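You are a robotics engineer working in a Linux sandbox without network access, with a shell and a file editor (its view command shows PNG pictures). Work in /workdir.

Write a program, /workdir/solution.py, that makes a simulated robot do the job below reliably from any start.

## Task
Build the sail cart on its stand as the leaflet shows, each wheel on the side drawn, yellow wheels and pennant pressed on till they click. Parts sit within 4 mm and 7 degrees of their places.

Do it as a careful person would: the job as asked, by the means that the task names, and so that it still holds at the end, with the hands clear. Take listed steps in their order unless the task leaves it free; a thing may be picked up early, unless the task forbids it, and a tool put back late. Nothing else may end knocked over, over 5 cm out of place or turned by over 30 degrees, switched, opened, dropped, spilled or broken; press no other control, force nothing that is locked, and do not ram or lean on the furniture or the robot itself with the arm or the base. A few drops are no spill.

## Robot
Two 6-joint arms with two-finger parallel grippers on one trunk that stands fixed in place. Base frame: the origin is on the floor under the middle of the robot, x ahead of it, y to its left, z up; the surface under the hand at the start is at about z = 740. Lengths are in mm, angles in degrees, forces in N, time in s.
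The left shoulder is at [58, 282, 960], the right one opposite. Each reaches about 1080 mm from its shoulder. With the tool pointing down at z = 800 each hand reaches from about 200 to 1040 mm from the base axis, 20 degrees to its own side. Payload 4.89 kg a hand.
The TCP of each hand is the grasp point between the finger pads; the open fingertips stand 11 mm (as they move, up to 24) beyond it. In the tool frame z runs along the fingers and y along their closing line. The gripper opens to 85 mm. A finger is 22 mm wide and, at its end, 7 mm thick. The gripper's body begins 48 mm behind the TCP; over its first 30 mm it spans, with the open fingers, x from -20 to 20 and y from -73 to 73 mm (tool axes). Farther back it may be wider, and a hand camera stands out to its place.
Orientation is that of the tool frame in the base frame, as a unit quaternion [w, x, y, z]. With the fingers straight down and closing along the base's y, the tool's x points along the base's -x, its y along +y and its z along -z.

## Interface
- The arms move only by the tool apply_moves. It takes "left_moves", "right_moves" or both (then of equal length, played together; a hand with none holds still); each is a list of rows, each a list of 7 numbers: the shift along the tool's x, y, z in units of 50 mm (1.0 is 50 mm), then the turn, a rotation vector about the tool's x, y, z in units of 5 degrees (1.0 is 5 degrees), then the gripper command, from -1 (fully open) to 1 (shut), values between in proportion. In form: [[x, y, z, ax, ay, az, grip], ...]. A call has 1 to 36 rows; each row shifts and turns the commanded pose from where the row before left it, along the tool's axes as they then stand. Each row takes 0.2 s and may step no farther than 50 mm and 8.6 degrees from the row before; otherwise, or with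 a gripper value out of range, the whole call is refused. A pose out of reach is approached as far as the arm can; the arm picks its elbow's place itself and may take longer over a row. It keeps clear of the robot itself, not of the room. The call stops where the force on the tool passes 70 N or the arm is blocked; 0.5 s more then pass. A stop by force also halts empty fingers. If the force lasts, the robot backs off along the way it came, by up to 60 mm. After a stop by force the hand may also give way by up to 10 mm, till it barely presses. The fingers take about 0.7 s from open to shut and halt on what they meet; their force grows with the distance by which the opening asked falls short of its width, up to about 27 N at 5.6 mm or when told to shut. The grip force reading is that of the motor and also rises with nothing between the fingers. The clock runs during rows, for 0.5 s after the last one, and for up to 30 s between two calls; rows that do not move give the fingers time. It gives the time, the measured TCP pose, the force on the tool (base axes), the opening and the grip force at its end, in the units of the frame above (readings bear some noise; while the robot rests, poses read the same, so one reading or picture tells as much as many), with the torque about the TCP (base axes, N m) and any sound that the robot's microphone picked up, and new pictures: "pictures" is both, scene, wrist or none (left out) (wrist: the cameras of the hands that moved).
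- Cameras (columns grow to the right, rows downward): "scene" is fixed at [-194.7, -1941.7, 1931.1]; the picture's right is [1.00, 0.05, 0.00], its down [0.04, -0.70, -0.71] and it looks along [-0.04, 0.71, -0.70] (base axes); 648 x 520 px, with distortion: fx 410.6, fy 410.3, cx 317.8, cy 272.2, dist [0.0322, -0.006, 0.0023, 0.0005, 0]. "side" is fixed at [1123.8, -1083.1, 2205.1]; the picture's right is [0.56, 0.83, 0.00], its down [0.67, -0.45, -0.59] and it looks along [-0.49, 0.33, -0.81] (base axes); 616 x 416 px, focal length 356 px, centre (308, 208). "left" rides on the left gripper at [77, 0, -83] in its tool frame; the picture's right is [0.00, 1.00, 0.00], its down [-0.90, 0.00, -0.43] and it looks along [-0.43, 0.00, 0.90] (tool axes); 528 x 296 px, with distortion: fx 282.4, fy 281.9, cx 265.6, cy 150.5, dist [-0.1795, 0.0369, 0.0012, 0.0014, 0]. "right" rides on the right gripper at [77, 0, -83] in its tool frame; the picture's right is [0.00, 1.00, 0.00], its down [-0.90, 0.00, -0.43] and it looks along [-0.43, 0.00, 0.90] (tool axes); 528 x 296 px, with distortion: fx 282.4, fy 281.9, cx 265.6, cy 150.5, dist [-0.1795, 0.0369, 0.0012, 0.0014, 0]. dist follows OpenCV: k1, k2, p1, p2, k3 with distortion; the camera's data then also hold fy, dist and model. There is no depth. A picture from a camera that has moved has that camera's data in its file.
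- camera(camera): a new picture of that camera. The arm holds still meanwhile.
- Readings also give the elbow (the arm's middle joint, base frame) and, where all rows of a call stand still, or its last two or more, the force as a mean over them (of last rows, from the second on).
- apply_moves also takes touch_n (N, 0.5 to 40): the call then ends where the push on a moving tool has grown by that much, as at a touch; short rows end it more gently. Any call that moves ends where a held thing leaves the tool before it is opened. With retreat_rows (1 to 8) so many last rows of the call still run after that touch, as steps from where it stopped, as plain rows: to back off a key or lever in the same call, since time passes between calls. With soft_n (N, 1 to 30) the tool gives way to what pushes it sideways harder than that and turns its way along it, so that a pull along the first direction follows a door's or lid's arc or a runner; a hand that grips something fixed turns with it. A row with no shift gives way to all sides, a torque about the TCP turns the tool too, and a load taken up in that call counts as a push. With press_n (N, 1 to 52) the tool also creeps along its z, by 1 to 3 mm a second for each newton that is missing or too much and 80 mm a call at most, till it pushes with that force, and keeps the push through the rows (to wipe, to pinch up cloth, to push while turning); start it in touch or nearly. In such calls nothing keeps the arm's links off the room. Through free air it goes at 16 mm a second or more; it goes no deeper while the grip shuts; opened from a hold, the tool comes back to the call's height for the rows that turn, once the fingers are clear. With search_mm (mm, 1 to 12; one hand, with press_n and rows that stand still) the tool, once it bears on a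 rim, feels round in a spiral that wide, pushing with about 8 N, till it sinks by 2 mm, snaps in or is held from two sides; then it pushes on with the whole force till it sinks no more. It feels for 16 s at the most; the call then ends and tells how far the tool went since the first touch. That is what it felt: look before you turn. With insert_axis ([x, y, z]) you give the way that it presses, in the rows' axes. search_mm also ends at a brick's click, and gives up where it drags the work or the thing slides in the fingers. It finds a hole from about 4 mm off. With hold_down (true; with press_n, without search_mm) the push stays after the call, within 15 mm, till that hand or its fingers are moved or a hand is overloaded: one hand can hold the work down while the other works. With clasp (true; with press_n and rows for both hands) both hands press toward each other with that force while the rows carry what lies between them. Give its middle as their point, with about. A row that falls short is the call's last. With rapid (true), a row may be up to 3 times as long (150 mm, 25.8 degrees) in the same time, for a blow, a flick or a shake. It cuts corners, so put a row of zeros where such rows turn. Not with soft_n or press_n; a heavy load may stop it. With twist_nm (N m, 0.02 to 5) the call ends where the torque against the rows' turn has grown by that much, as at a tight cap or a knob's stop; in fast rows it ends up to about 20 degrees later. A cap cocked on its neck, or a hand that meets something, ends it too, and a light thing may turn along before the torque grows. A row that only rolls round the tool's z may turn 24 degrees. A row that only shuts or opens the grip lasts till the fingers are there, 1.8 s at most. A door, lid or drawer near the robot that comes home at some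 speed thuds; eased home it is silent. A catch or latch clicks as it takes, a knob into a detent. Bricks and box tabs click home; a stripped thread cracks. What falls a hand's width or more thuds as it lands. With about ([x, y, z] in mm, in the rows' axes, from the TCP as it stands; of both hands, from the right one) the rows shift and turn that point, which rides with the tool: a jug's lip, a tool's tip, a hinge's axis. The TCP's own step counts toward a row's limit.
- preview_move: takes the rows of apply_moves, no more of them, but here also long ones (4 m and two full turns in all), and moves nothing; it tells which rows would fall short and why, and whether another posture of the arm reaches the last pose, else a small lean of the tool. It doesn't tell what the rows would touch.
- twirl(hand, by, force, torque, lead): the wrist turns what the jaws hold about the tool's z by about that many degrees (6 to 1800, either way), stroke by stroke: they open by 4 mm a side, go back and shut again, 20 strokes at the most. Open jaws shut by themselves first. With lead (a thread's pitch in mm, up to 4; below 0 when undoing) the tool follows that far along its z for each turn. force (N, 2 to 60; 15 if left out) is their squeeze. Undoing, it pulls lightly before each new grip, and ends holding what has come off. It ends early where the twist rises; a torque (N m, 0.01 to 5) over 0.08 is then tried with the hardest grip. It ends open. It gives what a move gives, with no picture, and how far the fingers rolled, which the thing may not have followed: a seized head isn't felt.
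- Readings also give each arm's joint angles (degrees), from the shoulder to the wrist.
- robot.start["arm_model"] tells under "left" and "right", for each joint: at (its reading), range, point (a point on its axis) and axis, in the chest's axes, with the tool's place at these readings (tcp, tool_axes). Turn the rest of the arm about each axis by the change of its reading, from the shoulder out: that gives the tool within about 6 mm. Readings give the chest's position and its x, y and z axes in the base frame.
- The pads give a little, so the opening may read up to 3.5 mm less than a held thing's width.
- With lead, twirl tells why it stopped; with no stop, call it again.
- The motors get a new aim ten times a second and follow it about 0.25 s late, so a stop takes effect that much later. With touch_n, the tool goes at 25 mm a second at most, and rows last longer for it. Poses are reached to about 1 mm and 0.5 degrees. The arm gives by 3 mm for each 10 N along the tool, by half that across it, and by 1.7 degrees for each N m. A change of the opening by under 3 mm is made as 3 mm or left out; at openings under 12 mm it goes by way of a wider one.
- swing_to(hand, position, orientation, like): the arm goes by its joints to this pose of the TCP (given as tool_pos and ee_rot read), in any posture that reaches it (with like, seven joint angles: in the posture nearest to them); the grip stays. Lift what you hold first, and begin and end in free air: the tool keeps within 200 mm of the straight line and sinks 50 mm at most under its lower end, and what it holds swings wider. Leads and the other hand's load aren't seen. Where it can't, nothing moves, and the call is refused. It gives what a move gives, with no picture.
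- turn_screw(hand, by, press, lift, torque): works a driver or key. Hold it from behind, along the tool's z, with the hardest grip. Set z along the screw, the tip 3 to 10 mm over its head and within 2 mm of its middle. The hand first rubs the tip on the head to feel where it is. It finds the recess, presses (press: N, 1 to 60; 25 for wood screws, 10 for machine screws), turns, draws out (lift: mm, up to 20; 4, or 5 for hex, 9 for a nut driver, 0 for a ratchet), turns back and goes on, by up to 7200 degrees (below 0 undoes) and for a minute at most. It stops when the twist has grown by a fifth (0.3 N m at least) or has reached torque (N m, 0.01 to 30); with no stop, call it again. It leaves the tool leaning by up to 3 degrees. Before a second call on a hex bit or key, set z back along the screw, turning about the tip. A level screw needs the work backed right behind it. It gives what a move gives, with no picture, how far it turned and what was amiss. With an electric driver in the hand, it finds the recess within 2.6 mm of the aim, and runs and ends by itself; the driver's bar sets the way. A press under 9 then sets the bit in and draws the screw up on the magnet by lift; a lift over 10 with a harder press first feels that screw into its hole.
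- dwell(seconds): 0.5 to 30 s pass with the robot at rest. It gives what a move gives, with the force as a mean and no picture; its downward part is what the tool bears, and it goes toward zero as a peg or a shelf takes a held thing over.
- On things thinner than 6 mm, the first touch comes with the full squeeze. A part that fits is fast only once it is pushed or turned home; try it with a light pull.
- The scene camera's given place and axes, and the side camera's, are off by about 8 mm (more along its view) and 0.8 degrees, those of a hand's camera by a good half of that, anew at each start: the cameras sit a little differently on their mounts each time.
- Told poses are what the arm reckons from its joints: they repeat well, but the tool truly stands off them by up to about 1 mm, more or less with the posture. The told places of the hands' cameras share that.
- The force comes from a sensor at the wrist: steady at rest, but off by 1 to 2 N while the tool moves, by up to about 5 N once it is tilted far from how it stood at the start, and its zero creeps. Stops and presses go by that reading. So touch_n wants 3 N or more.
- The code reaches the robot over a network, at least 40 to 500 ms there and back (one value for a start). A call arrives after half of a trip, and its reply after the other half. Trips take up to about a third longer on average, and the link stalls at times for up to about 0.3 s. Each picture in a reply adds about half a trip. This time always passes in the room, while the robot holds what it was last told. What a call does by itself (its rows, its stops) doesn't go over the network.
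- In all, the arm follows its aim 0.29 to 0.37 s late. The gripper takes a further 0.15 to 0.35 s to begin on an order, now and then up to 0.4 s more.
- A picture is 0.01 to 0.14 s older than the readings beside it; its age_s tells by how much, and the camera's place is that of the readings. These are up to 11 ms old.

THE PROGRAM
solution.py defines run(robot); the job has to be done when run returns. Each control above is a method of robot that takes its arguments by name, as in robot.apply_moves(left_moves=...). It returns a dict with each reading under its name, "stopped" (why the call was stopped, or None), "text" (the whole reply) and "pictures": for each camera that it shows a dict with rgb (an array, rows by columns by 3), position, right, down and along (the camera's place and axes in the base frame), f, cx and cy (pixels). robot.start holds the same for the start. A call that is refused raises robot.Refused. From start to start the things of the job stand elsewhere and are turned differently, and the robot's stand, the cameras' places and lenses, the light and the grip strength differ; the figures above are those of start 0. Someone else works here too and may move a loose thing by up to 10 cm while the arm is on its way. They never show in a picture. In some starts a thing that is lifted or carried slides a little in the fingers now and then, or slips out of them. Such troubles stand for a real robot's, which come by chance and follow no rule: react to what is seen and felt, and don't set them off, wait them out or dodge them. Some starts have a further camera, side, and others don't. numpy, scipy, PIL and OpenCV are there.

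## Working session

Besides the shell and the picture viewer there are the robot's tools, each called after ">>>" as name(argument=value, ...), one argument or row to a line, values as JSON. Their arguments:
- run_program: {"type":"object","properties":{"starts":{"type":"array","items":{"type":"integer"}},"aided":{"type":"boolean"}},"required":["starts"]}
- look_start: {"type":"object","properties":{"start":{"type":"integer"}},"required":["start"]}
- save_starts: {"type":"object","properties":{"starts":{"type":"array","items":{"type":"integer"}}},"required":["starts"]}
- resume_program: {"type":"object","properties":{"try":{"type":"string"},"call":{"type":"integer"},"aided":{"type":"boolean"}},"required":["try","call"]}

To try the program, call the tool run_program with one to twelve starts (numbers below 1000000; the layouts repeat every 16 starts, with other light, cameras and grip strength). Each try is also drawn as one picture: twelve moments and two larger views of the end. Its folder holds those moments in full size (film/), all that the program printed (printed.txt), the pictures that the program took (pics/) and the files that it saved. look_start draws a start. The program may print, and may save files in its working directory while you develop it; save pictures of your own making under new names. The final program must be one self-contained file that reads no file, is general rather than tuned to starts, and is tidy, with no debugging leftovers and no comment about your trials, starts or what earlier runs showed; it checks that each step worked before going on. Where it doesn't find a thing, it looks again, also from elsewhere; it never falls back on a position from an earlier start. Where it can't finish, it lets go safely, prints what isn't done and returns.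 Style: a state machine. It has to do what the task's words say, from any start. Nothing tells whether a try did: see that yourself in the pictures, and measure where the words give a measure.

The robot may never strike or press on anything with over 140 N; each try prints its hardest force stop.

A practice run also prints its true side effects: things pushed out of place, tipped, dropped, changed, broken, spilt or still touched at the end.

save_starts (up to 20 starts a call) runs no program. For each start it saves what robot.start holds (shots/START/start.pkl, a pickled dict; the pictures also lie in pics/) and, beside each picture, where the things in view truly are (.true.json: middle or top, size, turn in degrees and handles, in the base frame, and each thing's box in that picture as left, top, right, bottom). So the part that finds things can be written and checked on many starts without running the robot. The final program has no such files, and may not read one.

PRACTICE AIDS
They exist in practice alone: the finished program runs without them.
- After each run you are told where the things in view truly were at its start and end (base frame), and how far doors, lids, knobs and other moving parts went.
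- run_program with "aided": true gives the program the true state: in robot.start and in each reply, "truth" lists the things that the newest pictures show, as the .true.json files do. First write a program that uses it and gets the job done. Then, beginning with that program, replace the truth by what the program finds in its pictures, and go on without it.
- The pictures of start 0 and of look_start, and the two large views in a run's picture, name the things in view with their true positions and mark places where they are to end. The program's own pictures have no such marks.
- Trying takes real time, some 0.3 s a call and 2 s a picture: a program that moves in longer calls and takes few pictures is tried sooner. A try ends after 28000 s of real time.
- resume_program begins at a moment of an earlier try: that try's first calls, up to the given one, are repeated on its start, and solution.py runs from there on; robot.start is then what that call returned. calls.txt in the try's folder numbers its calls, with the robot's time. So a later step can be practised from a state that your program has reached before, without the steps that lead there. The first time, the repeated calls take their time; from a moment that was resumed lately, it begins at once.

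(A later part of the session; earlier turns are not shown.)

```bash
cd /workdir; wc -l src/*.py; cat build.sh; cat src/8_job.py
```

```text
   215 src/1_geo.py
   172 src/2_models.py
    63 src/3_kin.py
   342 src/4_vision.py
   308 src/5_world.py
   252 src/6_grasp.py
   293 src/7_rig.py
   468 src/8_job.py
   212 src/hooks.py
  2325 total
#!/bin/sh
# sh build.sh [dev [extra.py]] : concatenates the sources into solution.py and lib.py (for offline tests)
cd /workdir
cat src/[1-9]_*.py > lib.py
if [ "$1" = dev ]; then cat lib.py src/hooks.py $2 > solution.py; elif [ "$1" = final ]; then cp lib.py solution.py; fi


# ---------------------------------------------------------------- the state machine

PATIENCE = 90
PUSHED, CLICKING, ON_AXLE = (AXLE, BEAD, WHEEL, PENNANT), (WHEEL, PENNANT), (BEAD, WHEEL)
BOARD_SPOTS = (110, -90), (110, 90), (340, 90), (340, -90), (-150, -90), (-150, 90), (-390, 90), (-390, -90)
TABLE_SPOTS = (0, -160), (350, -160), (560, -90), (560, 120), (420, 260), (-420, 260), (-560, 120), (-560, -90), (-350, -160)


def lane(part):
    """The space, in the cart's frame, that has to be free of loose things for a part to be fitted."""
    x = part.goal[0, 3]
    spans = {AXLE: [(44, -168, -25)], BEAD: [(26, 25, 90), (20, -95, -25)], WHEEL: [(44, 25, 92), (20, -95, -25)]}
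    return [Shape([Solid(box((x - w, x + w), (near, far), (-48, 60)))]) for w, near, far in spans.get(part.kind, [])]


class Job(Rig):
    """Each state is a method that does its step, checks it, and gives the next state."""

    def __init__(self, robot):
        super().__init__(robot)
        self.part = self.choice = self.passing = self.worker = None
        self.pictures, self.park_it, self.sought, self.centrings = [], False, [], 0

    def run(self):
        """Steps through the states; after a failed step it recovers, and where it makes no headway it gives up."""
        state, steps, left = self.survey, 0, len(self.parts)
        while state:
            try:
                state = state()
            except Exception as trouble:
                print(f'{state.__name__}: {trouble}')
                state = {self.give_up: self.finish, self.finish: None}.get(state, self.recover)
            steps, left = steps + 1 if len(self.to_do()) == left else 0, len(self.to_do())
            if steps == PATIENCE and state:
                state = self.give_up
        if left:
            print('Not done:', ', '.join(part.kind.name for part in self.to_do()))

    # ---- helpers

    def to_do(self):
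        return [part for part in self.parts if not part.done]

    def lanes(self, parts):
        return [(shape, self.cart.pose) for part in parts for shape in lane(part)]

    def way_in(self):
        return inward(self.part, self.target(self.part))

    def seat_tool(self, short):
        """The tool pose that puts the held part so far short of its target."""
        part = self.part
        return moved(alike(part.kind, self.target(part), part.pose) @ inv(part.place), -self.way_in() * short)

    def shortfall(self):
        return self.misfit(self.part)[0]

    def is_in(self, part):
        """Whether a part is on its way in or home, rather than lying loose."""
        short, beside, turned = self.misfit(part)
        depth = abs(part.kind.travel) - 2 if part.kind in PUSHED else 3
        play, slant = {BEAD: (9, 180), WHEEL: (3, 6)}.get(part.kind, (6, 12))
        return -4 < short < depth and beside < play and turned < slant

    def examine(self, part):
        """Takes two close pictures of a loose part; tells whether they show it."""
        hand = self.nearer_hand(part.centre)
        self.go_home(self.other(hand))
        self.ready(hand, 85)
        self.worker, self.pictures = hand, self.view_part(hand, part, [])
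        self.pictures += self.view_part(hand, part, self.pictures)
        return bool(self.pictures) and self.sight(part, self.pictures)

    def leads(self, part):
        """Yields poses at which a missing part may lie, looking farther and farther afield."""
        rounds = [(BOARD_SPOTS, -Z), (TABLE_SPOTS, -Z), (BOARD_SPOTS, Y - Z), (BOARD_SPOTS, -Y - Z)]
        if part.last_seen is not None:
            spot = apply(inv(self.cart.stand), part.last_seen)[:2]
            rounds = [(spot + [(0, -60), (0, 60)], -Z), (spot + [(-90, 0), (90, 0)], 0.5 * X - Z), *rounds]
        if part.kind in HOMES and part.last_seen is None:
            yield self.cart.stand @ HOMES[part.kind]
        tried = []
        for spots, slant in rounds:
            pictures = self.overviews(spots, slant)
            for least in 0.6, 0.3:
                for T in self.finds(part.kind, pictures, least):
                    if all(norm(apply(T, part.kind.centre) - place) > 15 for place in tried):
                        tried.append(apply(T, part.kind.centre))
                        yield T

    def grip(self, hand, grasp):
        """Shuts the fingers, and opens them again unless they hold something of the grasp's width."""
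        self.fingers(hand, 0)
        if not max(grasp.width - 4, 0.8) < hand.opening < grasp.width + 3:
            self.fingers(hand, spread(grasp.width, 3))
            raise Trouble(f'the {self.part.kind.name} is not between the fingers')

    def let_go(self, hand, carrier):
        """Opens the fingers, leaves the part to the other hand, the cart or the room, and draws the hand back."""
        part = self.held(hand)
        part.put(part.pose, carrier)
        hand.refuge = backed(hand.aim, STANDOFF)
        self.fingers(hand, spread(hand.opening + 0.5, 4))
        self.slide(hand, hand.refuge, 8)

    def put_away(self, hand):
        """Sets the held part down on free board."""
        part = self.held(hand)
        tool = self.parking(part, self.lanes(self.to_do()))
        if tool is None:
            raise Trouble(f'no place to set the {part.kind.name} down')
        self.travel(hand, moved(tool, 15 * Z))
        self.feel(hand, moved(tool, -4 * Z), 4, 2)
        self.slide(hand, hand.pose)
        self.let_go(hand, None)

    def lay_on(self, choices, way, run_up):
        """Sets a hand's shut fingertips just behind a part, by the first choice that it can get to; gives the hand, if any."""
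        for _, hand, _, tool in choices[:6]:
            self.ready(hand, 0)
            if self.reach(hand, moved(tool, -run_up * way)):
                hand.refuge = hand.aim
                self.slide(hand, moved(tool, -2 * way), 4)
                return hand

    def get_behind(self, hands, part, beside=None):
        """Makes one of the hands ready to push a part the rest of its way in; gives that hand."""
        way, middle = inward(part, self.target(part)), part.pose[:3, 3] + 5 * Z * (part.kind is BEAD)
        hand = self.lay_on(self.presses(hands, part, middle, way, max(self.misfit(part)[0], 0), 14, beside), way, 14)
        if not hand:
            raise Trouble(f'no room to push the {part.kind.name}')
        return hand

    def back_up(self, hand, axle, depth):
        """Pushes an axle home with the fingertips and leaves them behind it, clear of the other hand that comes so much nearer."""
        way, other, short = inward(axle, self.target(axle)), self.other(hand), max(self.misfit(axle)[0], 0)
        self.get_behind([hand], axle, [(other.shape, moved(other.pose, -way * d)) for d in (0, depth)])
        self.feel(hand, moved(hand.aim, way * (short + 1.8)), 5, 1.3)
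        axle.put(moved(axle.pose, way * short), self.cart)

    def taker_tool(self):
        """The tool pose for taking the held part over that leaves the most room between the hands; None if there is too little."""
        part, shifts = self.part, np.mgrid[-1.5:1.6:0.5, 0:1, -1.5:1.6:0.5].reshape(3, -1).T
        tools = part.pose @ self.passing.tool @ pose(shifts)
        room = gap_between(part.grasp.width, self.passing.taker.grasp.width, inv(part.carrier.pose) @ tools, 0)
        best = (np.minimum(room, 1.5) - 0.3 * norm(shifts)).argmax()
        return tools[best] if room[best] > 0.4 else None

    def press_home(self, hand):
        """Pushes in small steps till the part clicks; behind a wheel the other hand pushes back."""
        part, way, helper = self.part, self.way_in(), self.other(hand)
        pushes = {hand: way, helper: -way} if part.kind is WHEEL else {hand: way}
        for _ in range(14):
            if 'snap' in self.heard or abs(hand.force @ way) > 36:
                break
            paths = {each: [moved(each.aim, push * step) for step in (1.1, 2.2, 2.2)] for each, push in pushes.items()}
            if self.call(paths)['stopped']:
                break
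        part.clicked = 'snap' in self.heard
        self.call({each: [moved(each.pose, -0.5 * push)] * 2 for each, push in pushes.items()})

    # ---- states

    def survey(self):
        """Finds the chassis, calibrates both hand cameras on it, and looks the board over for the parts."""
        for hand in self.hands:
            hand.camera = Camera() if self.setbacks else hand.camera
        T = self.cart and self.cart.stand
        if T is None:
            T = self.find_cart([self.snap(hand, self.robot.start['pictures'][hand.name]) for hand in self.hands])
        for x, y in (450, 250), (550, 350), (380, 300):
            if T is None:
                for hand in self.hands:
                    self.slide(hand, pose((x, y * SIDE[hand.name], 1100), DOWN), 40)
                T = self.find_cart([self.snap(hand) for hand in self.hands])
        if T is None:
            raise Trouble('the chassis cannot be found')
        self.cart = Cart(T)
        self.agree_on_cart([self.calibrate(hand) for hand in self.hands])
        self.identify(self.overviews(BOARD_SPOTS))
        self.surveyed, self.setbacks = True, 0
        return self.choose

    def choose(self):
        """Takes up the next part of the leaflet; but first one that is missing, or a loose one that lies in its way."""
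        if not self.to_do():
            return self.finish
        self.part, self.park_it = self.to_do()[0], False
        if self.part.carrier is self.cart:
            return self.check
        missing = [part for part in self.to_do() if part.place is None and (part is self.part or part not in self.sought)]
        if missing:
            self.part = missing[0]
            return self.search
        lanes = self.lanes([self.part])
        blockers = [part for part in self.loose() if gaps(apply(part.pose, part.kind.shape.cloud), lanes).min() < 2]
        twin = next((part for part in blockers if part.kind is self.part.kind), self.part)
        if self.part not in blockers:
            self.part.place, twin.place = twin.place, self.part.place
        blockers = [part for part in blockers if part is not self.part and (part is not twin or self.part in blockers)]
        if blockers:
            self.part, self.park_it = blockers[0], True
        return self.inspect

    def search(self):
        """Looks for a missing part, and takes a close look at whatever may be it."""
        part = self.part
        for T in self.leads(part):
            part.put(T)
            if self.examine(part):
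                return self.choose
            part.lose()
        self.sought.append(part)
        return self.give_up if self.sought.count(part) > 1 else self.choose

    def inspect(self):
        """Looks at the part from close by."""
        part = self.part
        if not self.examine(part):
            part.lose()
            return self.choose
        if part is self.to_do()[0] and self.is_in(part):
            part.put(part.pose, self.cart)
            return self.check
        return self.plan

    def plan(self):
        """Finds a way to take the part and fit it; failing that, to lay it or its neighbour elsewhere first."""
        part = self.part
        self.leeway = np.clip(apply(inv(self.cart.stand), part.points)[:, 1].max() + 20 - LEAFLET.low[1], 0, 60)
        self.choice = None if self.park_it else self.plan_pick(part)
        if not self.choice:
            self.choice, self.park_it = cheapest(self.picks(part)), True
        if self.choice:
            return self.pick
        for other in sorted(self.loose(), key=lambda other: norm(other.centre - part.centre))[1:4]:
            if self.picks(other) and self.picks(part, other):
                self.part = other
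                return self.inspect
        return self.nudge

    def nudge(self):
        """Pushes a part that the fingers cannot get round into the open."""
        part, self.setbacks = self.part, self.setbacks + 1
        for hand in self.hands:
            self.go_home(hand)
        for way, length, choices in islice(self.nudges(part), 8):
            hand = self.lay_on(choices, way, 4)
            if hand:
                self.feel(hand, moved(hand.aim, way * (length + 2)), 6, 2.5)
                part.put(moved(part.pose, (hand.pose - hand.refuge)[:3, 3] - 4 * way))
                self.slide(hand, hand.refuge)
                return self.choose
        raise Trouble(f'no way to take the {part.kind.name}')

    def pick(self):
        """Goes to the part, takes a last look, grips it and lifts it."""
        part, (_, hand, grasp, tool) = self.part, self.choice
        self.go_home(self.other(hand))
        self.ready(hand, grasp.opening)
        self.travel(hand, backed(tool, STANDOFF))
        hand.refuge, grip, picture = hand.aim, inv(part.pose) @ tool, self.snap(hand)
        if not (self.still_there(part, picture) and self.sight(part, [picture, *self.pictures])):
            return self.inspect
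        if norm((part.pose @ grip - tool)[:3, 3]) > 4:
            return self.inspect
        tool = part.pose @ grip
        self.slide(hand, backed(tool, 12), 6, touch_n=10)
        if self.feel(hand, tool, 8, 3) and norm((hand.pose - tool)[:3, 3]) > 2:
            raise Trouble(f'the fingers met something on the way to the {part.kind.name}')
        self.grip(hand, grasp)
        part.grasp, hand.refuge = grasp, moved(hand.aim, Z * (38 if part.kind in (MAST, SAIL) else 20))
        part.put(part.pose, hand)
        self.slide(hand, hand.refuge, 8)
        return self.set_down if self.park_it else self.carry

    def set_down(self):
        """Lays the held part on free board, to be taken anew later."""
        self.put_away(self.part.carrier)
        return self.choose

    def carry(self):
        """Brings the held part to its place, or to where the other hand can take it over."""
        part, hand = self.part, self.part.carrier
        self.go_home(self.other(hand))
        found = self.plan_carry(part)
        if not found:
            self.setbacks += 1
            return self.set_down
        choice, self.passing = found
        if self.passing:
            self.travel(hand, self.passing.place @ inv(part.place))
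            return self.hand_over
        self.travel(hand, moved(choice.tool, -self.way_in() * (abs(part.kind.travel) + HOVER)))
        return self.align

    def hand_over(self):
        """Measures the part in the hand, and has the other hand take it."""
        part, giver, taker = self.part, self.part.carrier, self.other(self.part.carrier)
        self.ready(taker, 85)
        pictures = [self.snap(giver)]
        pictures += self.view_part(taker, part, pictures)
        if not self.sight(part, pictures):
            raise Trouble(f'the {part.kind.name} is not seen in the hand')
        grasp, tool = self.passing.taker.grasp, self.taker_tool()
        self.ready(taker, spread(grasp.width, 5))
        if tool is None or not self.reach(taker, backed(tool, STANDOFF)):
            raise Trouble('the hands have no room for the hand-over')
        taker.refuge = taker.aim
        tool = self.taker_tool() if self.sight(part, [self.snap(taker), self.snap(giver), *pictures[1:]]) else None
        if tool is None:
            raise Trouble(f'the {part.kind.name} has shifted in the hand')
        self.slide(taker, backed(tool, 14))
        if self.feel(taker, tool, 5, 2.5):
            raise Trouble('the hands met in the hand-over')
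        self.grip(taker, grasp)
        part.grasp, taker.refuge = grasp, None
        self.let_go(giver, taker)
        return self.carry

    def align(self):
        """Measures the held part and its place with both hands' cameras."""
        part, hand, helper = self.part, self.part.carrier, self.other(self.part.carrier)
        way, length = self.way_in(), abs(part.kind.travel)
        joint = apply(self.target(part), part.kind.mouth) - way * length
        points = joint + np.vstack([ring(9, -1, 8), ring(7, -HOVER, 8), ring(2, 0, 4)]) @ turn_onto(Z, way).T
        self.ready(helper, 85)
        pictures = [self.snap(hand)]
        telling = pictures * bool(pictures[0].shows(points[-4:], [(part.kind.shape, part.pose)]).all())
        for _ in range(2):
            picture = self.look(helper, points, [], novelty(joint, telling + pictures[1:], way))
            pictures += [picture] * bool(picture)
        if len(pictures) < 2 or not self.measure(pictures, part):
            raise Trouble(f'the {part.kind.name} is not seen in the hand')
        change = untwist(inv(hand.pose) @ self.seat_tool(length + HOVER))
        return self.insert if norm(change[:3]) < 5 and norm(change[3:]) < (8 if part.kind is BEAD else 4) else self.carry

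    def insert(self):
        """Puts the part in, feeling for what stops it; the other hand keeps an axle from backing out."""
        part, hand, helper = self.part, self.part.carrier, self.other(self.part.carrier)
        length = abs(part.kind.travel)
        if part.kind in ON_AXLE:
            self.back_up(helper, part.base, self.shortfall() + 2)
        else:
            self.go_home(helper)
        way, hand.refuge, self.heard = self.way_in(), self.seat_tool(length + HOVER), ''
        self.slide(hand, hand.refuge, 5)
        self.settle(hand, self.seat_tool(length + 1.5), way)
        self.feel(hand, moved(hand.aim, way * 7), 3.5, 1.1)
        if self.shortfall() > length - 2.5:
            self.call({hand: [hand.aim] * 3}, press_n=6, search_mm=2.5, insert_axis=(way @ hand.aim[:3, :3]).tolist())
        if self.shortfall() > length - 2.5:
            raise Trouble(f'the {part.kind.name} does not go in')
        ends = moved(hand.aim, np.outer(np.linspace(self.shortfall() + 0.3, 0, 12), way))
        end = ends[(clearance(hand.shape, ends, self.obstacles(part)) > 0).argmax()]
        if norm((end - hand.aim)[:3, 3]) > 0.8:
            self.feel(hand, end, 6, 4 if length > 30 else 1.2)
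        if self.shortfall() > max(length / 2, 7) + 2 * (part.kind is BEAD):
            raise Trouble(f'the {part.kind.name} sticks on its way in')
        if part.kind in CLICKING:
            self.press_home(hand)
        return self.release

    def release(self):
        """Leaves the part on the cart."""
        part, hand, helper = self.part, self.part.carrier, self.other(self.part.carrier)
        self.worker, short = hand, max(self.shortfall(), 0) * (part.kind in PUSHED)
        self.let_go(hand, self.cart)
        part.put(moved(self.target(part), -self.way_in() * short), self.cart)
        if part.kind in ON_AXLE:
            self.slide(helper, helper.refuge)
        return self.check

    def check(self):
        """Looks whether the part sits where it should."""
        part, hand = self.part, self.worker
        pictures = [self.snap(hand)]
        self.go_home(self.other(hand))
        for _ in range(2):
            pictures += self.view_part(hand, part, pictures)
            seen = self.measure(pictures, part)
            home = seen and self.is_in(part) and self.shortfall() < 2.7
            if part.clicked or home and part.kind not in CLICKING:
                part.put(alike(part.kind, part.pose, self.target(part)) if home else self.target(part), self.cart)
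                part.done, self.setbacks = True, 0
                return self.review if part.kind in CLICKING and all(each.kind is not WHEEL for each in self.to_do()) else self.choose
        self.setbacks += 1
        if seen and self.is_in(part):
            return self.push
        part.put(part.pose) if seen else part.lose()
        return self.choose

    def push(self):
        """Pushes a part that isn't quite home the rest of the way with the fingertips."""
        part, way, depth = self.part, self.way_in(), max(self.shortfall(), 0)
        for hand in self.hands:
            self.go_home(hand)
        self.worker = hand = self.get_behind(self.hands, part)
        pushers, self.heard = [hand], ''
        if part.kind is WHEEL:
            pushers.append(self.other(hand))
            self.back_up(pushers[1], part.base, depth + 4)
        self.feel(hand, moved(hand.aim, way * (depth + 2)), 6, 1.3)
        if part.kind in CLICKING:
            self.press_home(hand)
        part.put(self.target(part), self.cart)
        for hand in pushers:
            self.slide(hand, hand.refuge)
        return self.check

    def review(self):
        """Looks whether the chassis still lies in the middle of its stand, on which it creeps as parts are pressed on."""
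        cart = self.cart
        picture = self.look(self.worker, apply(cart.pose, CHASSIS.cloud[::90]), [cart], lambda views: 6 * views[:, 2, 2])
        self.measure_cart([picture] if picture else [self.snap(self.worker)])
        return self.centre if abs(cart.creep) > (1.5 if self.to_do() else 2.5) and self.centrings < 5 else self.choose

    def centre(self):
        """Pushes the chassis back to the middle of its stand."""
        cart, self.centrings = self.cart, self.centrings + 1
        way, length = -np.sign(cart.creep) * cart.pose[:3, 0], abs(cart.creep)
        for hand in self.hands:
            self.go_home(hand)
        middle, corner = apply(cart.pose, [(0, 0, -6), (0, 21, -6)])
        choices = self.presses(self.hands, cart, middle, way, length, 14) or self.presses(self.hands, cart, corner, way, length, 14)
        hand = self.lay_on(choices, way, 14)
        if not hand:
            return self.choose
        self.feel(hand, moved(hand.aim, way * (length + 2)), 6, 1.3)
        cart.pose, self.worker = moved(cart.pose, way * length), hand
        self.slide(hand, hand.refuge)
        return self.review

    def recover(self):
        """Backs the hands off from what they were at, and goes on with the part that is held, or from the start of a step."""
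        held = next((part for part in self.parts if part.carrier in self.hands), None)
        self.setbacks += self.part is None or self.part.place is not None
        for hand in sorted(self.hands, key=lambda hand: bool(self.held(hand))):
            refuge, hand.refuge = hand.refuge, None
            if hand.order == 1 and hand.opening > 1 and not self.held(hand):
                self.fingers(hand, spread(hand.opening, 4))
            if refuge is not None:
                self.slide(hand, refuge, 8)
        if not self.surveyed:
            return self.survey
        if held:
            self.part = held
            return self.set_down if self.park_it or self.setbacks % (6 if held.kind in HOMES else 3) == 0 else self.carry
        return self.choose

    def give_up(self):
        """Lays down what the hands hold."""
        for hand in self.hands:
            if self.held(hand):
                self.go_home(self.other(hand))
                self.put_away(hand)
        return self.finish

    def finish(self):
        """Takes the hands clear."""
        for hand in self.hands if self.cart else ():
            self.go_home(hand)


def run(robot):
    Job(robot).run()
```

```bash
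cd /workdir; cat src/7_rig.py
```

```text
# ---------------------------------------------------------------- moving and looking

class Rig(Planner):
    """The robot in its world: plays paths, works the fingers, takes pictures and keeps track of the parts."""

    def __init__(self, robot):
        super().__init__(robot.start)
        self.robot, self.heard = robot, ''

    def call(self, paths, **options):
        """One call of apply_moves that takes the hands through these poses; gives the reply."""
        reply = self.robot.apply_moves(**{hand.name + '_moves': hand.rows(poses) for hand, poses in paths.items()}, **options)
        for hand in self.hands:
            hand.read(reply)
            if hand in paths:
                hand.aim = hand.pose if reply['stopped'] or 'press_n' in options else paths[hand][-1]
        self.heard += str(reply.get('heard'))
        for hand in self.hands:
            part, why = self.held(hand), reply['stopped'] or ''
            if part and (hand.opening < 0.3 * part.grasp.width or 'left the tool' in why and hand.name + ' hand' in why):
                part.lose()
                raise Trouble(f'the {part.kind.name} left the fingers')
        return reply

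    def can_follow(self, hand, path):
        """Asks the robot whether the arm can keep to a path."""
        rows = path and hand.rows(path[::-1][::len(path) // 36 + 1][::-1])
        return not rows or 'short by' not in self.robot.preview_move(**{hand.name + '_moves': rows})['text']

    def play(self, hand, poses, **options):
        """Moves the hand through poses in free air; half of what it ends off by is made up for in the next move."""
        poses, off = [*poses, poses[-1]] if len(poses) else [], 0
        for i in range(0, len(poses), 36):
            stopped = self.call({hand: poses[i:i + 36]}, **options)['stopped']
            off = norm((hand.pose - hand.aim)[:3, 3])
            if stopped or off > (8 if i + 36 >= len(poses) else 15):
                hand.aim = hand.pose
                raise Trouble(stopped or f'the {hand.name} hand fell short')
        hand.aim = hand.pose if off > 3 else line(hand.aim, hand.pose, 2)[0]

    def slide(self, hand, goal, stride=15., **options):
        """Moves the hand straight to the goal."""
        self.play(hand, leg(hand, hand.aim, goal, stride), **options)

    def reach(self, hand, goal):
        """Takes the hand to the goal through free air; tells whether there was a way."""
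        path = self.route(hand, goal)
        path = self.route(hand, goal, 1.5) if path is None else path
        if path is not None:
            hand.refuge = None
            self.play(hand, path)
        return path is not None

    def go_home(self, hand):
        """Takes the hand to its resting place, or as far towards it as it can get."""
        for _ in range(3):
            if norm(hand.aim[:3, 3] - hand.home[:3, 3]) < 5 or self.reach(hand, hand.home):
                return
            shifts = [40 * Z - 60 * X, 80 * Z, 80 * SIDE[hand.name] * Y, -40 * hand.aim[:3, 2], -40 * X, 25 * Z]
            if not any(self.reach(hand, moved(hand.aim, shift)) for shift in shifts):
                return

    def travel(self, hand, goal):
        """Takes the hand to the goal; if there is no way, the hands draw back first."""
        other = self.other(hand)
        if not self.reach(hand, goal):
            self.go_home(hand)
            if not self.held(other):
                self.go_home(other)
            if not self.reach(hand, goal):
                raise Trouble(f'no free way for the {hand.name} hand')

    def fingers(self, hand, opening):
        order = float(np.clip(1 - 2 * opening / 85, -1, 1))
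        if order != hand.order:
            hand.order = order
            self.call({hand: [hand.aim]})

    def ready(self, hand, opening):
        """Sets an empty hand's opening where the fingers have room for it."""
        other = self.other(hand)
        for width in np.linspace(np.clip(hand.opening, 0, 85), opening, 4)[1:]:
            if clearance(gripper(round(width)), hand.pose[None], [*self.obstacles(), (other.shape, other.pose)])[0] < 2:
                self.go_home(hand)
        self.fingers(hand, opening)

    def snap(self, hand, data=None):
        data = data or self.robot.camera(camera=hand.name)['pictures'][hand.name]
        return Picture(data, hand.camera, [(h.shape, h.pose) for h in self.hands])

    def look(self, hand, points, subjects, wish, distances=(160, 200, 260)):
        """A picture of the points from the best place that the hand can get to; None if there is none."""
        path = self.way_to_view(hand, points, subjects, wish, distances)
        if path is not None:
            hand.refuge = None
            self.play(hand, path)
            return self.snap(hand)

    def find_cart(self, pictures):
        """The chassis' pose from pictures of cameras not yet calibrated; None if it isn't in them."""
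        best, found = 0.6, None
        for picture in pictures:
            for pixel, area, _ in sorted(blobs(picture, 'wood', 0), key=lambda blob: -blob[1])[:3]:
                place = picture.on_level(pixel, DECK_Z - 10)
                if area * (norm(place - picture.eye) / picture.f) ** 2 > 2500:
                    windows = [Window(picture, CART, place, 60, [])]
                    for T in candidates(CART, windows, place, attitudes(CART, [Z]), BOARD_Z, 3):
                        merit, T = refine(CART, [picture], windows, T, (15, 15, 3, 1, 1, 10), [])
                        if merit > best:
                            best, found = merit, level(T)
        return found

    def calibrate(self, hand):
        """Views the chassis from all sides, and fits its pose, the camera's mount and its colour cast."""
        def variety(views):
            alike = [np.einsum('nij,ij->n', views[:, :3, :3], picture.view[:3, :3]) for picture in pictures]
            return np.max(alike, 0) + np.abs(views[:, 2, 2] + 0.7) if pictures else 6 * views[:, 2, 2]

        self.go_home(self.other(hand))
        pictures, T = [], self.cart.stand
        while len(pictures) < 5:
            picture = self.look(hand, apply(T, CHASSIS.cloud[::90]), [self.cart], variety, (190, 230))
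            T = T if pictures or picture is None else self.find_cart([picture])
            if picture is None or T is None:
                raise Trouble('the chassis cannot be viewed')
            pictures.append(picture)
            cart = Unknown(pose((*T[:2, 3], DECK_Z), T[:3, :3]), (8, 8, 0.6, 0.15, 0.15, 2))
            share = fit(pictures, [(CHASSIS_ON_STAND, cart)], (), (14, 10, 6, 4, 2.5, 1.5, 1.5), True)[0]
            T = cart.value
        if share < 0.6:
            raise Trouble('the camera could not be calibrated')
        board = apply(T, np.mgrid[-200:200:12, -130:130:12, -48:-47].reshape(3, -1).T)
        colours = [p.rgb[tuple(p.project(board[p.shows(board, self.things(), 8)]).astype(int).T[::-1])] for p in pictures]
        hand.camera.gain = hand.camera.gain * BOARD_RGB / np.median(np.vstack(colours), 0)
        return T

    def agree_on_cart(self, poses):
        """Sets the cart midway between where the two arms reckon it, and notes how far off each is."""
        self.cart = Cart(level(line(*poses, 2)[0]))
        for hand, T in zip(self.hands, poses):
            shift = self.cart.pose[:3, 3] - T[:3, 3]
            hand.camera.offset, hand.pose, hand.aim = hand.camera.offset + shift, moved(hand.pose, shift), moved(hand.aim, shift)

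    def nearer_hand(self, place):
        return min(self.hands, key=lambda hand: norm(place - shoulder(hand.name)))

    def overviews(self, spots, slant=-Z):
        """Wide pictures of the table round spots in the stand's frame, each by the nearer hand."""
        pictures = []
        for spot in spots:
            points = apply(self.cart.stand, np.mgrid[-200:201:100, -60:61:60, -48:-47].reshape(3, -1).T + (*spot, 0))
            hand = self.nearer_hand(points.mean(0))
            self.go_home(self.other(hand))
            self.ready(hand, 85)
            pictures.append(self.look(hand, points, [self.cart, *self.parts], lambda views: angle(views[:, :3, 2], slant) / 15, (290,)))
        return [picture for picture in pictures if picture]

    def best_pictures(self, kind, place, pictures, bodies):
        """Up to three of the pictures that show a place well and from different sides."""
        points = place + box(*[(-1, 1)] * 3) * min(kind.shape.radius / 2, 20) * (1, 1, 0.3)
        shares = {picture: picture.shows(points, bodies).mean() for picture in pictures}
        chosen, pictures = [], [picture for picture in pictures if shares[picture] > 0.4]
        while pictures and len(chosen) < 3:
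            wish = novelty(place, chosen)
            chosen.append(min(pictures, key=lambda picture: wish(picture.view[None])[0] - 3 * shares[picture]))
            pictures.remove(chosen[-1])
        return chosen

    def sightings(self, kind, pictures):
        """Places on the table where the pictures show a kind's colour that nothing known explains, the likeliest first."""
        usual = sum(solid.volume for solid in kind.shape.solids if solid.colour == kind.colour) ** (2 / 3) * 1.5
        usual, places, things = {SAIL: 3000, BEAD: 130}.get(kind, usual), [], self.things()
        leaflet = self.cart.stand @ pose(40 * self.surveyed * Y)
        for picture in pictures:
            explained = picture.cover(things, lambda solid, _: solid.colour in (kind.colour, 'wood', 'timber', 'brown', None))
            for pixel, area, length in blobs(picture, kind.colour, cv2.dilate(explained, np.ones((5, 5)))):
                place = picture.on_level(pixel, BOARD_Z + 8)
                scale, slant = norm(place - picture.eye) / picture.f, picture.ray(pixel) @ picture.view[:3, 2]
                size = area * scale ** 2 * slant ** 3 / usual
                near = gaps(place, [(TABLE, self.cart.stand)], 30) < 22 and gaps(place + 25 * Z, [(LEAFLET, leaflet)]) > 0
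                if near and 0.15 < size < 4 and length * scale * slant ** 2 < 2.2 * kind.shape.radius:
                    places.append((place, 1 / (1 + np.log(size) ** 2)))
        groups = []
        while places:
            close = [[(q, w) for q, w in places if norm(p - q) < 5 + kind.shape.radius / 2] for p, _ in places]
            members, weights = zip(*max(close, key=lambda group: sum(w for _, w in group)))
            middle = np.average(members, 0, weights)
            chances = sum(picture.shows(middle[None], things)[0] for picture in pictures)
            groups.append((sum(weights) / (chances + 1), middle))
            places = [(p, w) for p, w in places if not any(p is q for q in members)]
        return [middle for _, middle in sorted(groups, key=lambda group: -group[0])]

    def identify(self, pictures):
        """Finds the missing parts in the pictures, as far as they show."""
        for kind, home in HOMES.items():
            part, T = next(part for part in self.parts if part.kind is kind), self.cart.stand @ home
            chosen = self.best_pictures(kind, apply(T, kind.centre), pictures, self.things()) if part.place is None else []
            if chosen:
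                windows = [Window(picture, kind, apply(T, kind.centre), 10, self.things()) for picture in chosen]
                merit, T = refine(kind, chosen, windows, T, (3, 3, 1, 2, 2, 6), self.things())
                if merit > 0.6:
                    part.put(T)
        for kind in SAIL, AXLE, WHEEL, SEAT, NOSE, MAST, PENNANT, BEAD:
            missing = [part for part in self.parts if part.kind is kind and part.place is None]
            for part, T in zip(missing, self.finds(kind, pictures, 0.6)):
                part.put(T)

    def finds(self, kind, pictures, least):
        """Yields poses of at least this merit at which the pictures show a part of this kind that isn't known yet."""
        for place in self.sightings(kind, pictures)[:8]:
            chosen = self.best_pictures(kind, place, pictures, self.things())
            if chosen:
                merit, T = recognise(kind, chosen, place, self.things(), self.floors(place))
                if merit > least and (least < 0.5 or clearance(kind.shape, T[None], self.things())[0] > -3):
                    yield T

    def view_part(self, hand, part, pictures, axis=None):
        """A close picture of a part from a side that the pictures leave in doubt, in a list; empty if there is none."""
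        distances = np.array([160, 200, 260]) + max(part.kind.shape.radius - 45, 0) * 2
        picture = self.look(hand, part.points, [part], novelty(part.centre, pictures, axis), distances)
        return [picture] if picture else []

    def spread_of(self, part):
        """How far a part may be from where it is thought to be, and the axes in which that is told."""
        if part.carrier in self.hands:
            return (4, 0.5, 4, 1, 10, 1), part.carrier.pose[:3, :3]
        if part.carrier is self.cart:
            return (2, 2, 3, 2, 2, 3), part.pose[:3, :3]
        resting = angle(part.kind.rests, part.pose[2, :3]).min() < 3 or part.kind.is_round and abs(part.pose[2, 2]) < 0.05
        return ((4, 4, 0.6, 0.5, 0.5, 8) if resting else (4, 4, 3, 5, 5, 8)), np.eye(3)

    def sight(self, part, pictures):
        """Corrects a part's pose from the pictures, unless they don't show it there; tells whether they do."""
        kind, bodies, (spread, axes) = part.kind, self.things(part), self.spread_of(part)
        merit, T = relocate(kind, pictures, part.pose, spread, bodies, axes)
        shaded = kind is BEAD and part.carrier is not None
        if merit < 0.66 and not shaded and not part.done:
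            rival, other = recognise(kind, pictures, part.centre, bodies, [] if part.carrier else self.floors(part.centre))
            merit, T = (rival, other) if rival > merit + 0.08 else (merit, T)
        seen = merit > (0.43 if shaded or kind is MAST else 0.55)
        if seen:
            part.put(alike(kind, T if part.carrier else self.grounded(kind, T), part.pose), part.carrier)
        return seen

    def still_there(self, part, picture):
        """Whether a new picture leaves it possible that the part is where it was."""
        bodies = self.things(part)
        windows = [Window(picture, part.kind, part.centre, 15, bodies)] * (part.kind is not BEAD)
        return (picture.shows(part.points, bodies).mean() < 0.3
                or refine(part.kind, [picture], windows, part.pose, (0.5,) * 6, bodies)[0] > 0.42)

    def measure_cart(self, pictures):
        cart = Unknown(level(self.cart.pose), (4, 1, 0.6, 1, 1, 1.5))
        if fit(pictures, [(CHASSIS, cart)], self.things(self.cart), (12, 8, 5, 3, 2, 1.5))[0] > 0.4:
            self.cart.pose = cart.value

    def measure(self, pictures, part):
        """Corrects the poses of a fitted part, or a held one and what it goes on, and of the chassis; tells whether it shows."""
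        base, aloft = part.base if part.carrier in self.hands else None, part.kind in (SAIL, PENNANT)
        if not aloft:
            self.measure_cart(pictures)
        if part.kind is PENNANT:
            mast, sail = self.parts[-3:-1]
            self.sight(sail, pictures)
            mast.put(sail.pose @ inv(sail.goal) @ mast.goal, self.cart)
        elif base:
            self.sight(base, pictures)
        if not self.sight(part, pictures):
            return False
        parts, unknowns = [part] + [base] * bool(base), [Unknown(self.cart.pose, (1, 1, 0.6, 0.5, 0.5, 0.5))]
        for each in parts:
            spread, axes = self.spread_of(each)
            unknowns.append(Unknown(each.pose, np.minimum(spread, 0.5 if each.done else 10), pose(each.centre, axes)))
        shapes = [CHASSIS] + [each.kind.shape for each in parts]
        fit(pictures, list(zip(shapes, unknowns)), self.things(self.cart, *parts), (3, 2, 1.5, 1.5))
        self.cart.pose = self.cart.pose if aloft else unknowns[0].value
        for each, unknown in zip(parts, unknowns[1:]):
            each.put(unknown.value, each.carrier)
        return True

    def feel(self, hand, goal, force, stride):
        """Moves the hand straight to the goal till it meets this force; tells whether it did."""
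        count = int(np.clip(norm(goal[:3, 3] - hand.aim[:3, 3]) / stride, 1, 34))
        return bool(self.call({hand: [*line(hand.aim, goal, count), goal]}, touch_n=force)['stopped'])

    def settle(self, hand, goal, way):
        """Brings the hand onto the goal to a fraction of a millimetre across the way, by short steps along it."""
        for gap in 3.6, 2.4, 1.2, 0, 1.2, 0, 1.2, 0:
            self.slide(hand, moved(goal, -gap * way))
            if not gap and norm(np.cross(way, (goal - hand.pose)[:3, 3])) < 0.25:
                break
```

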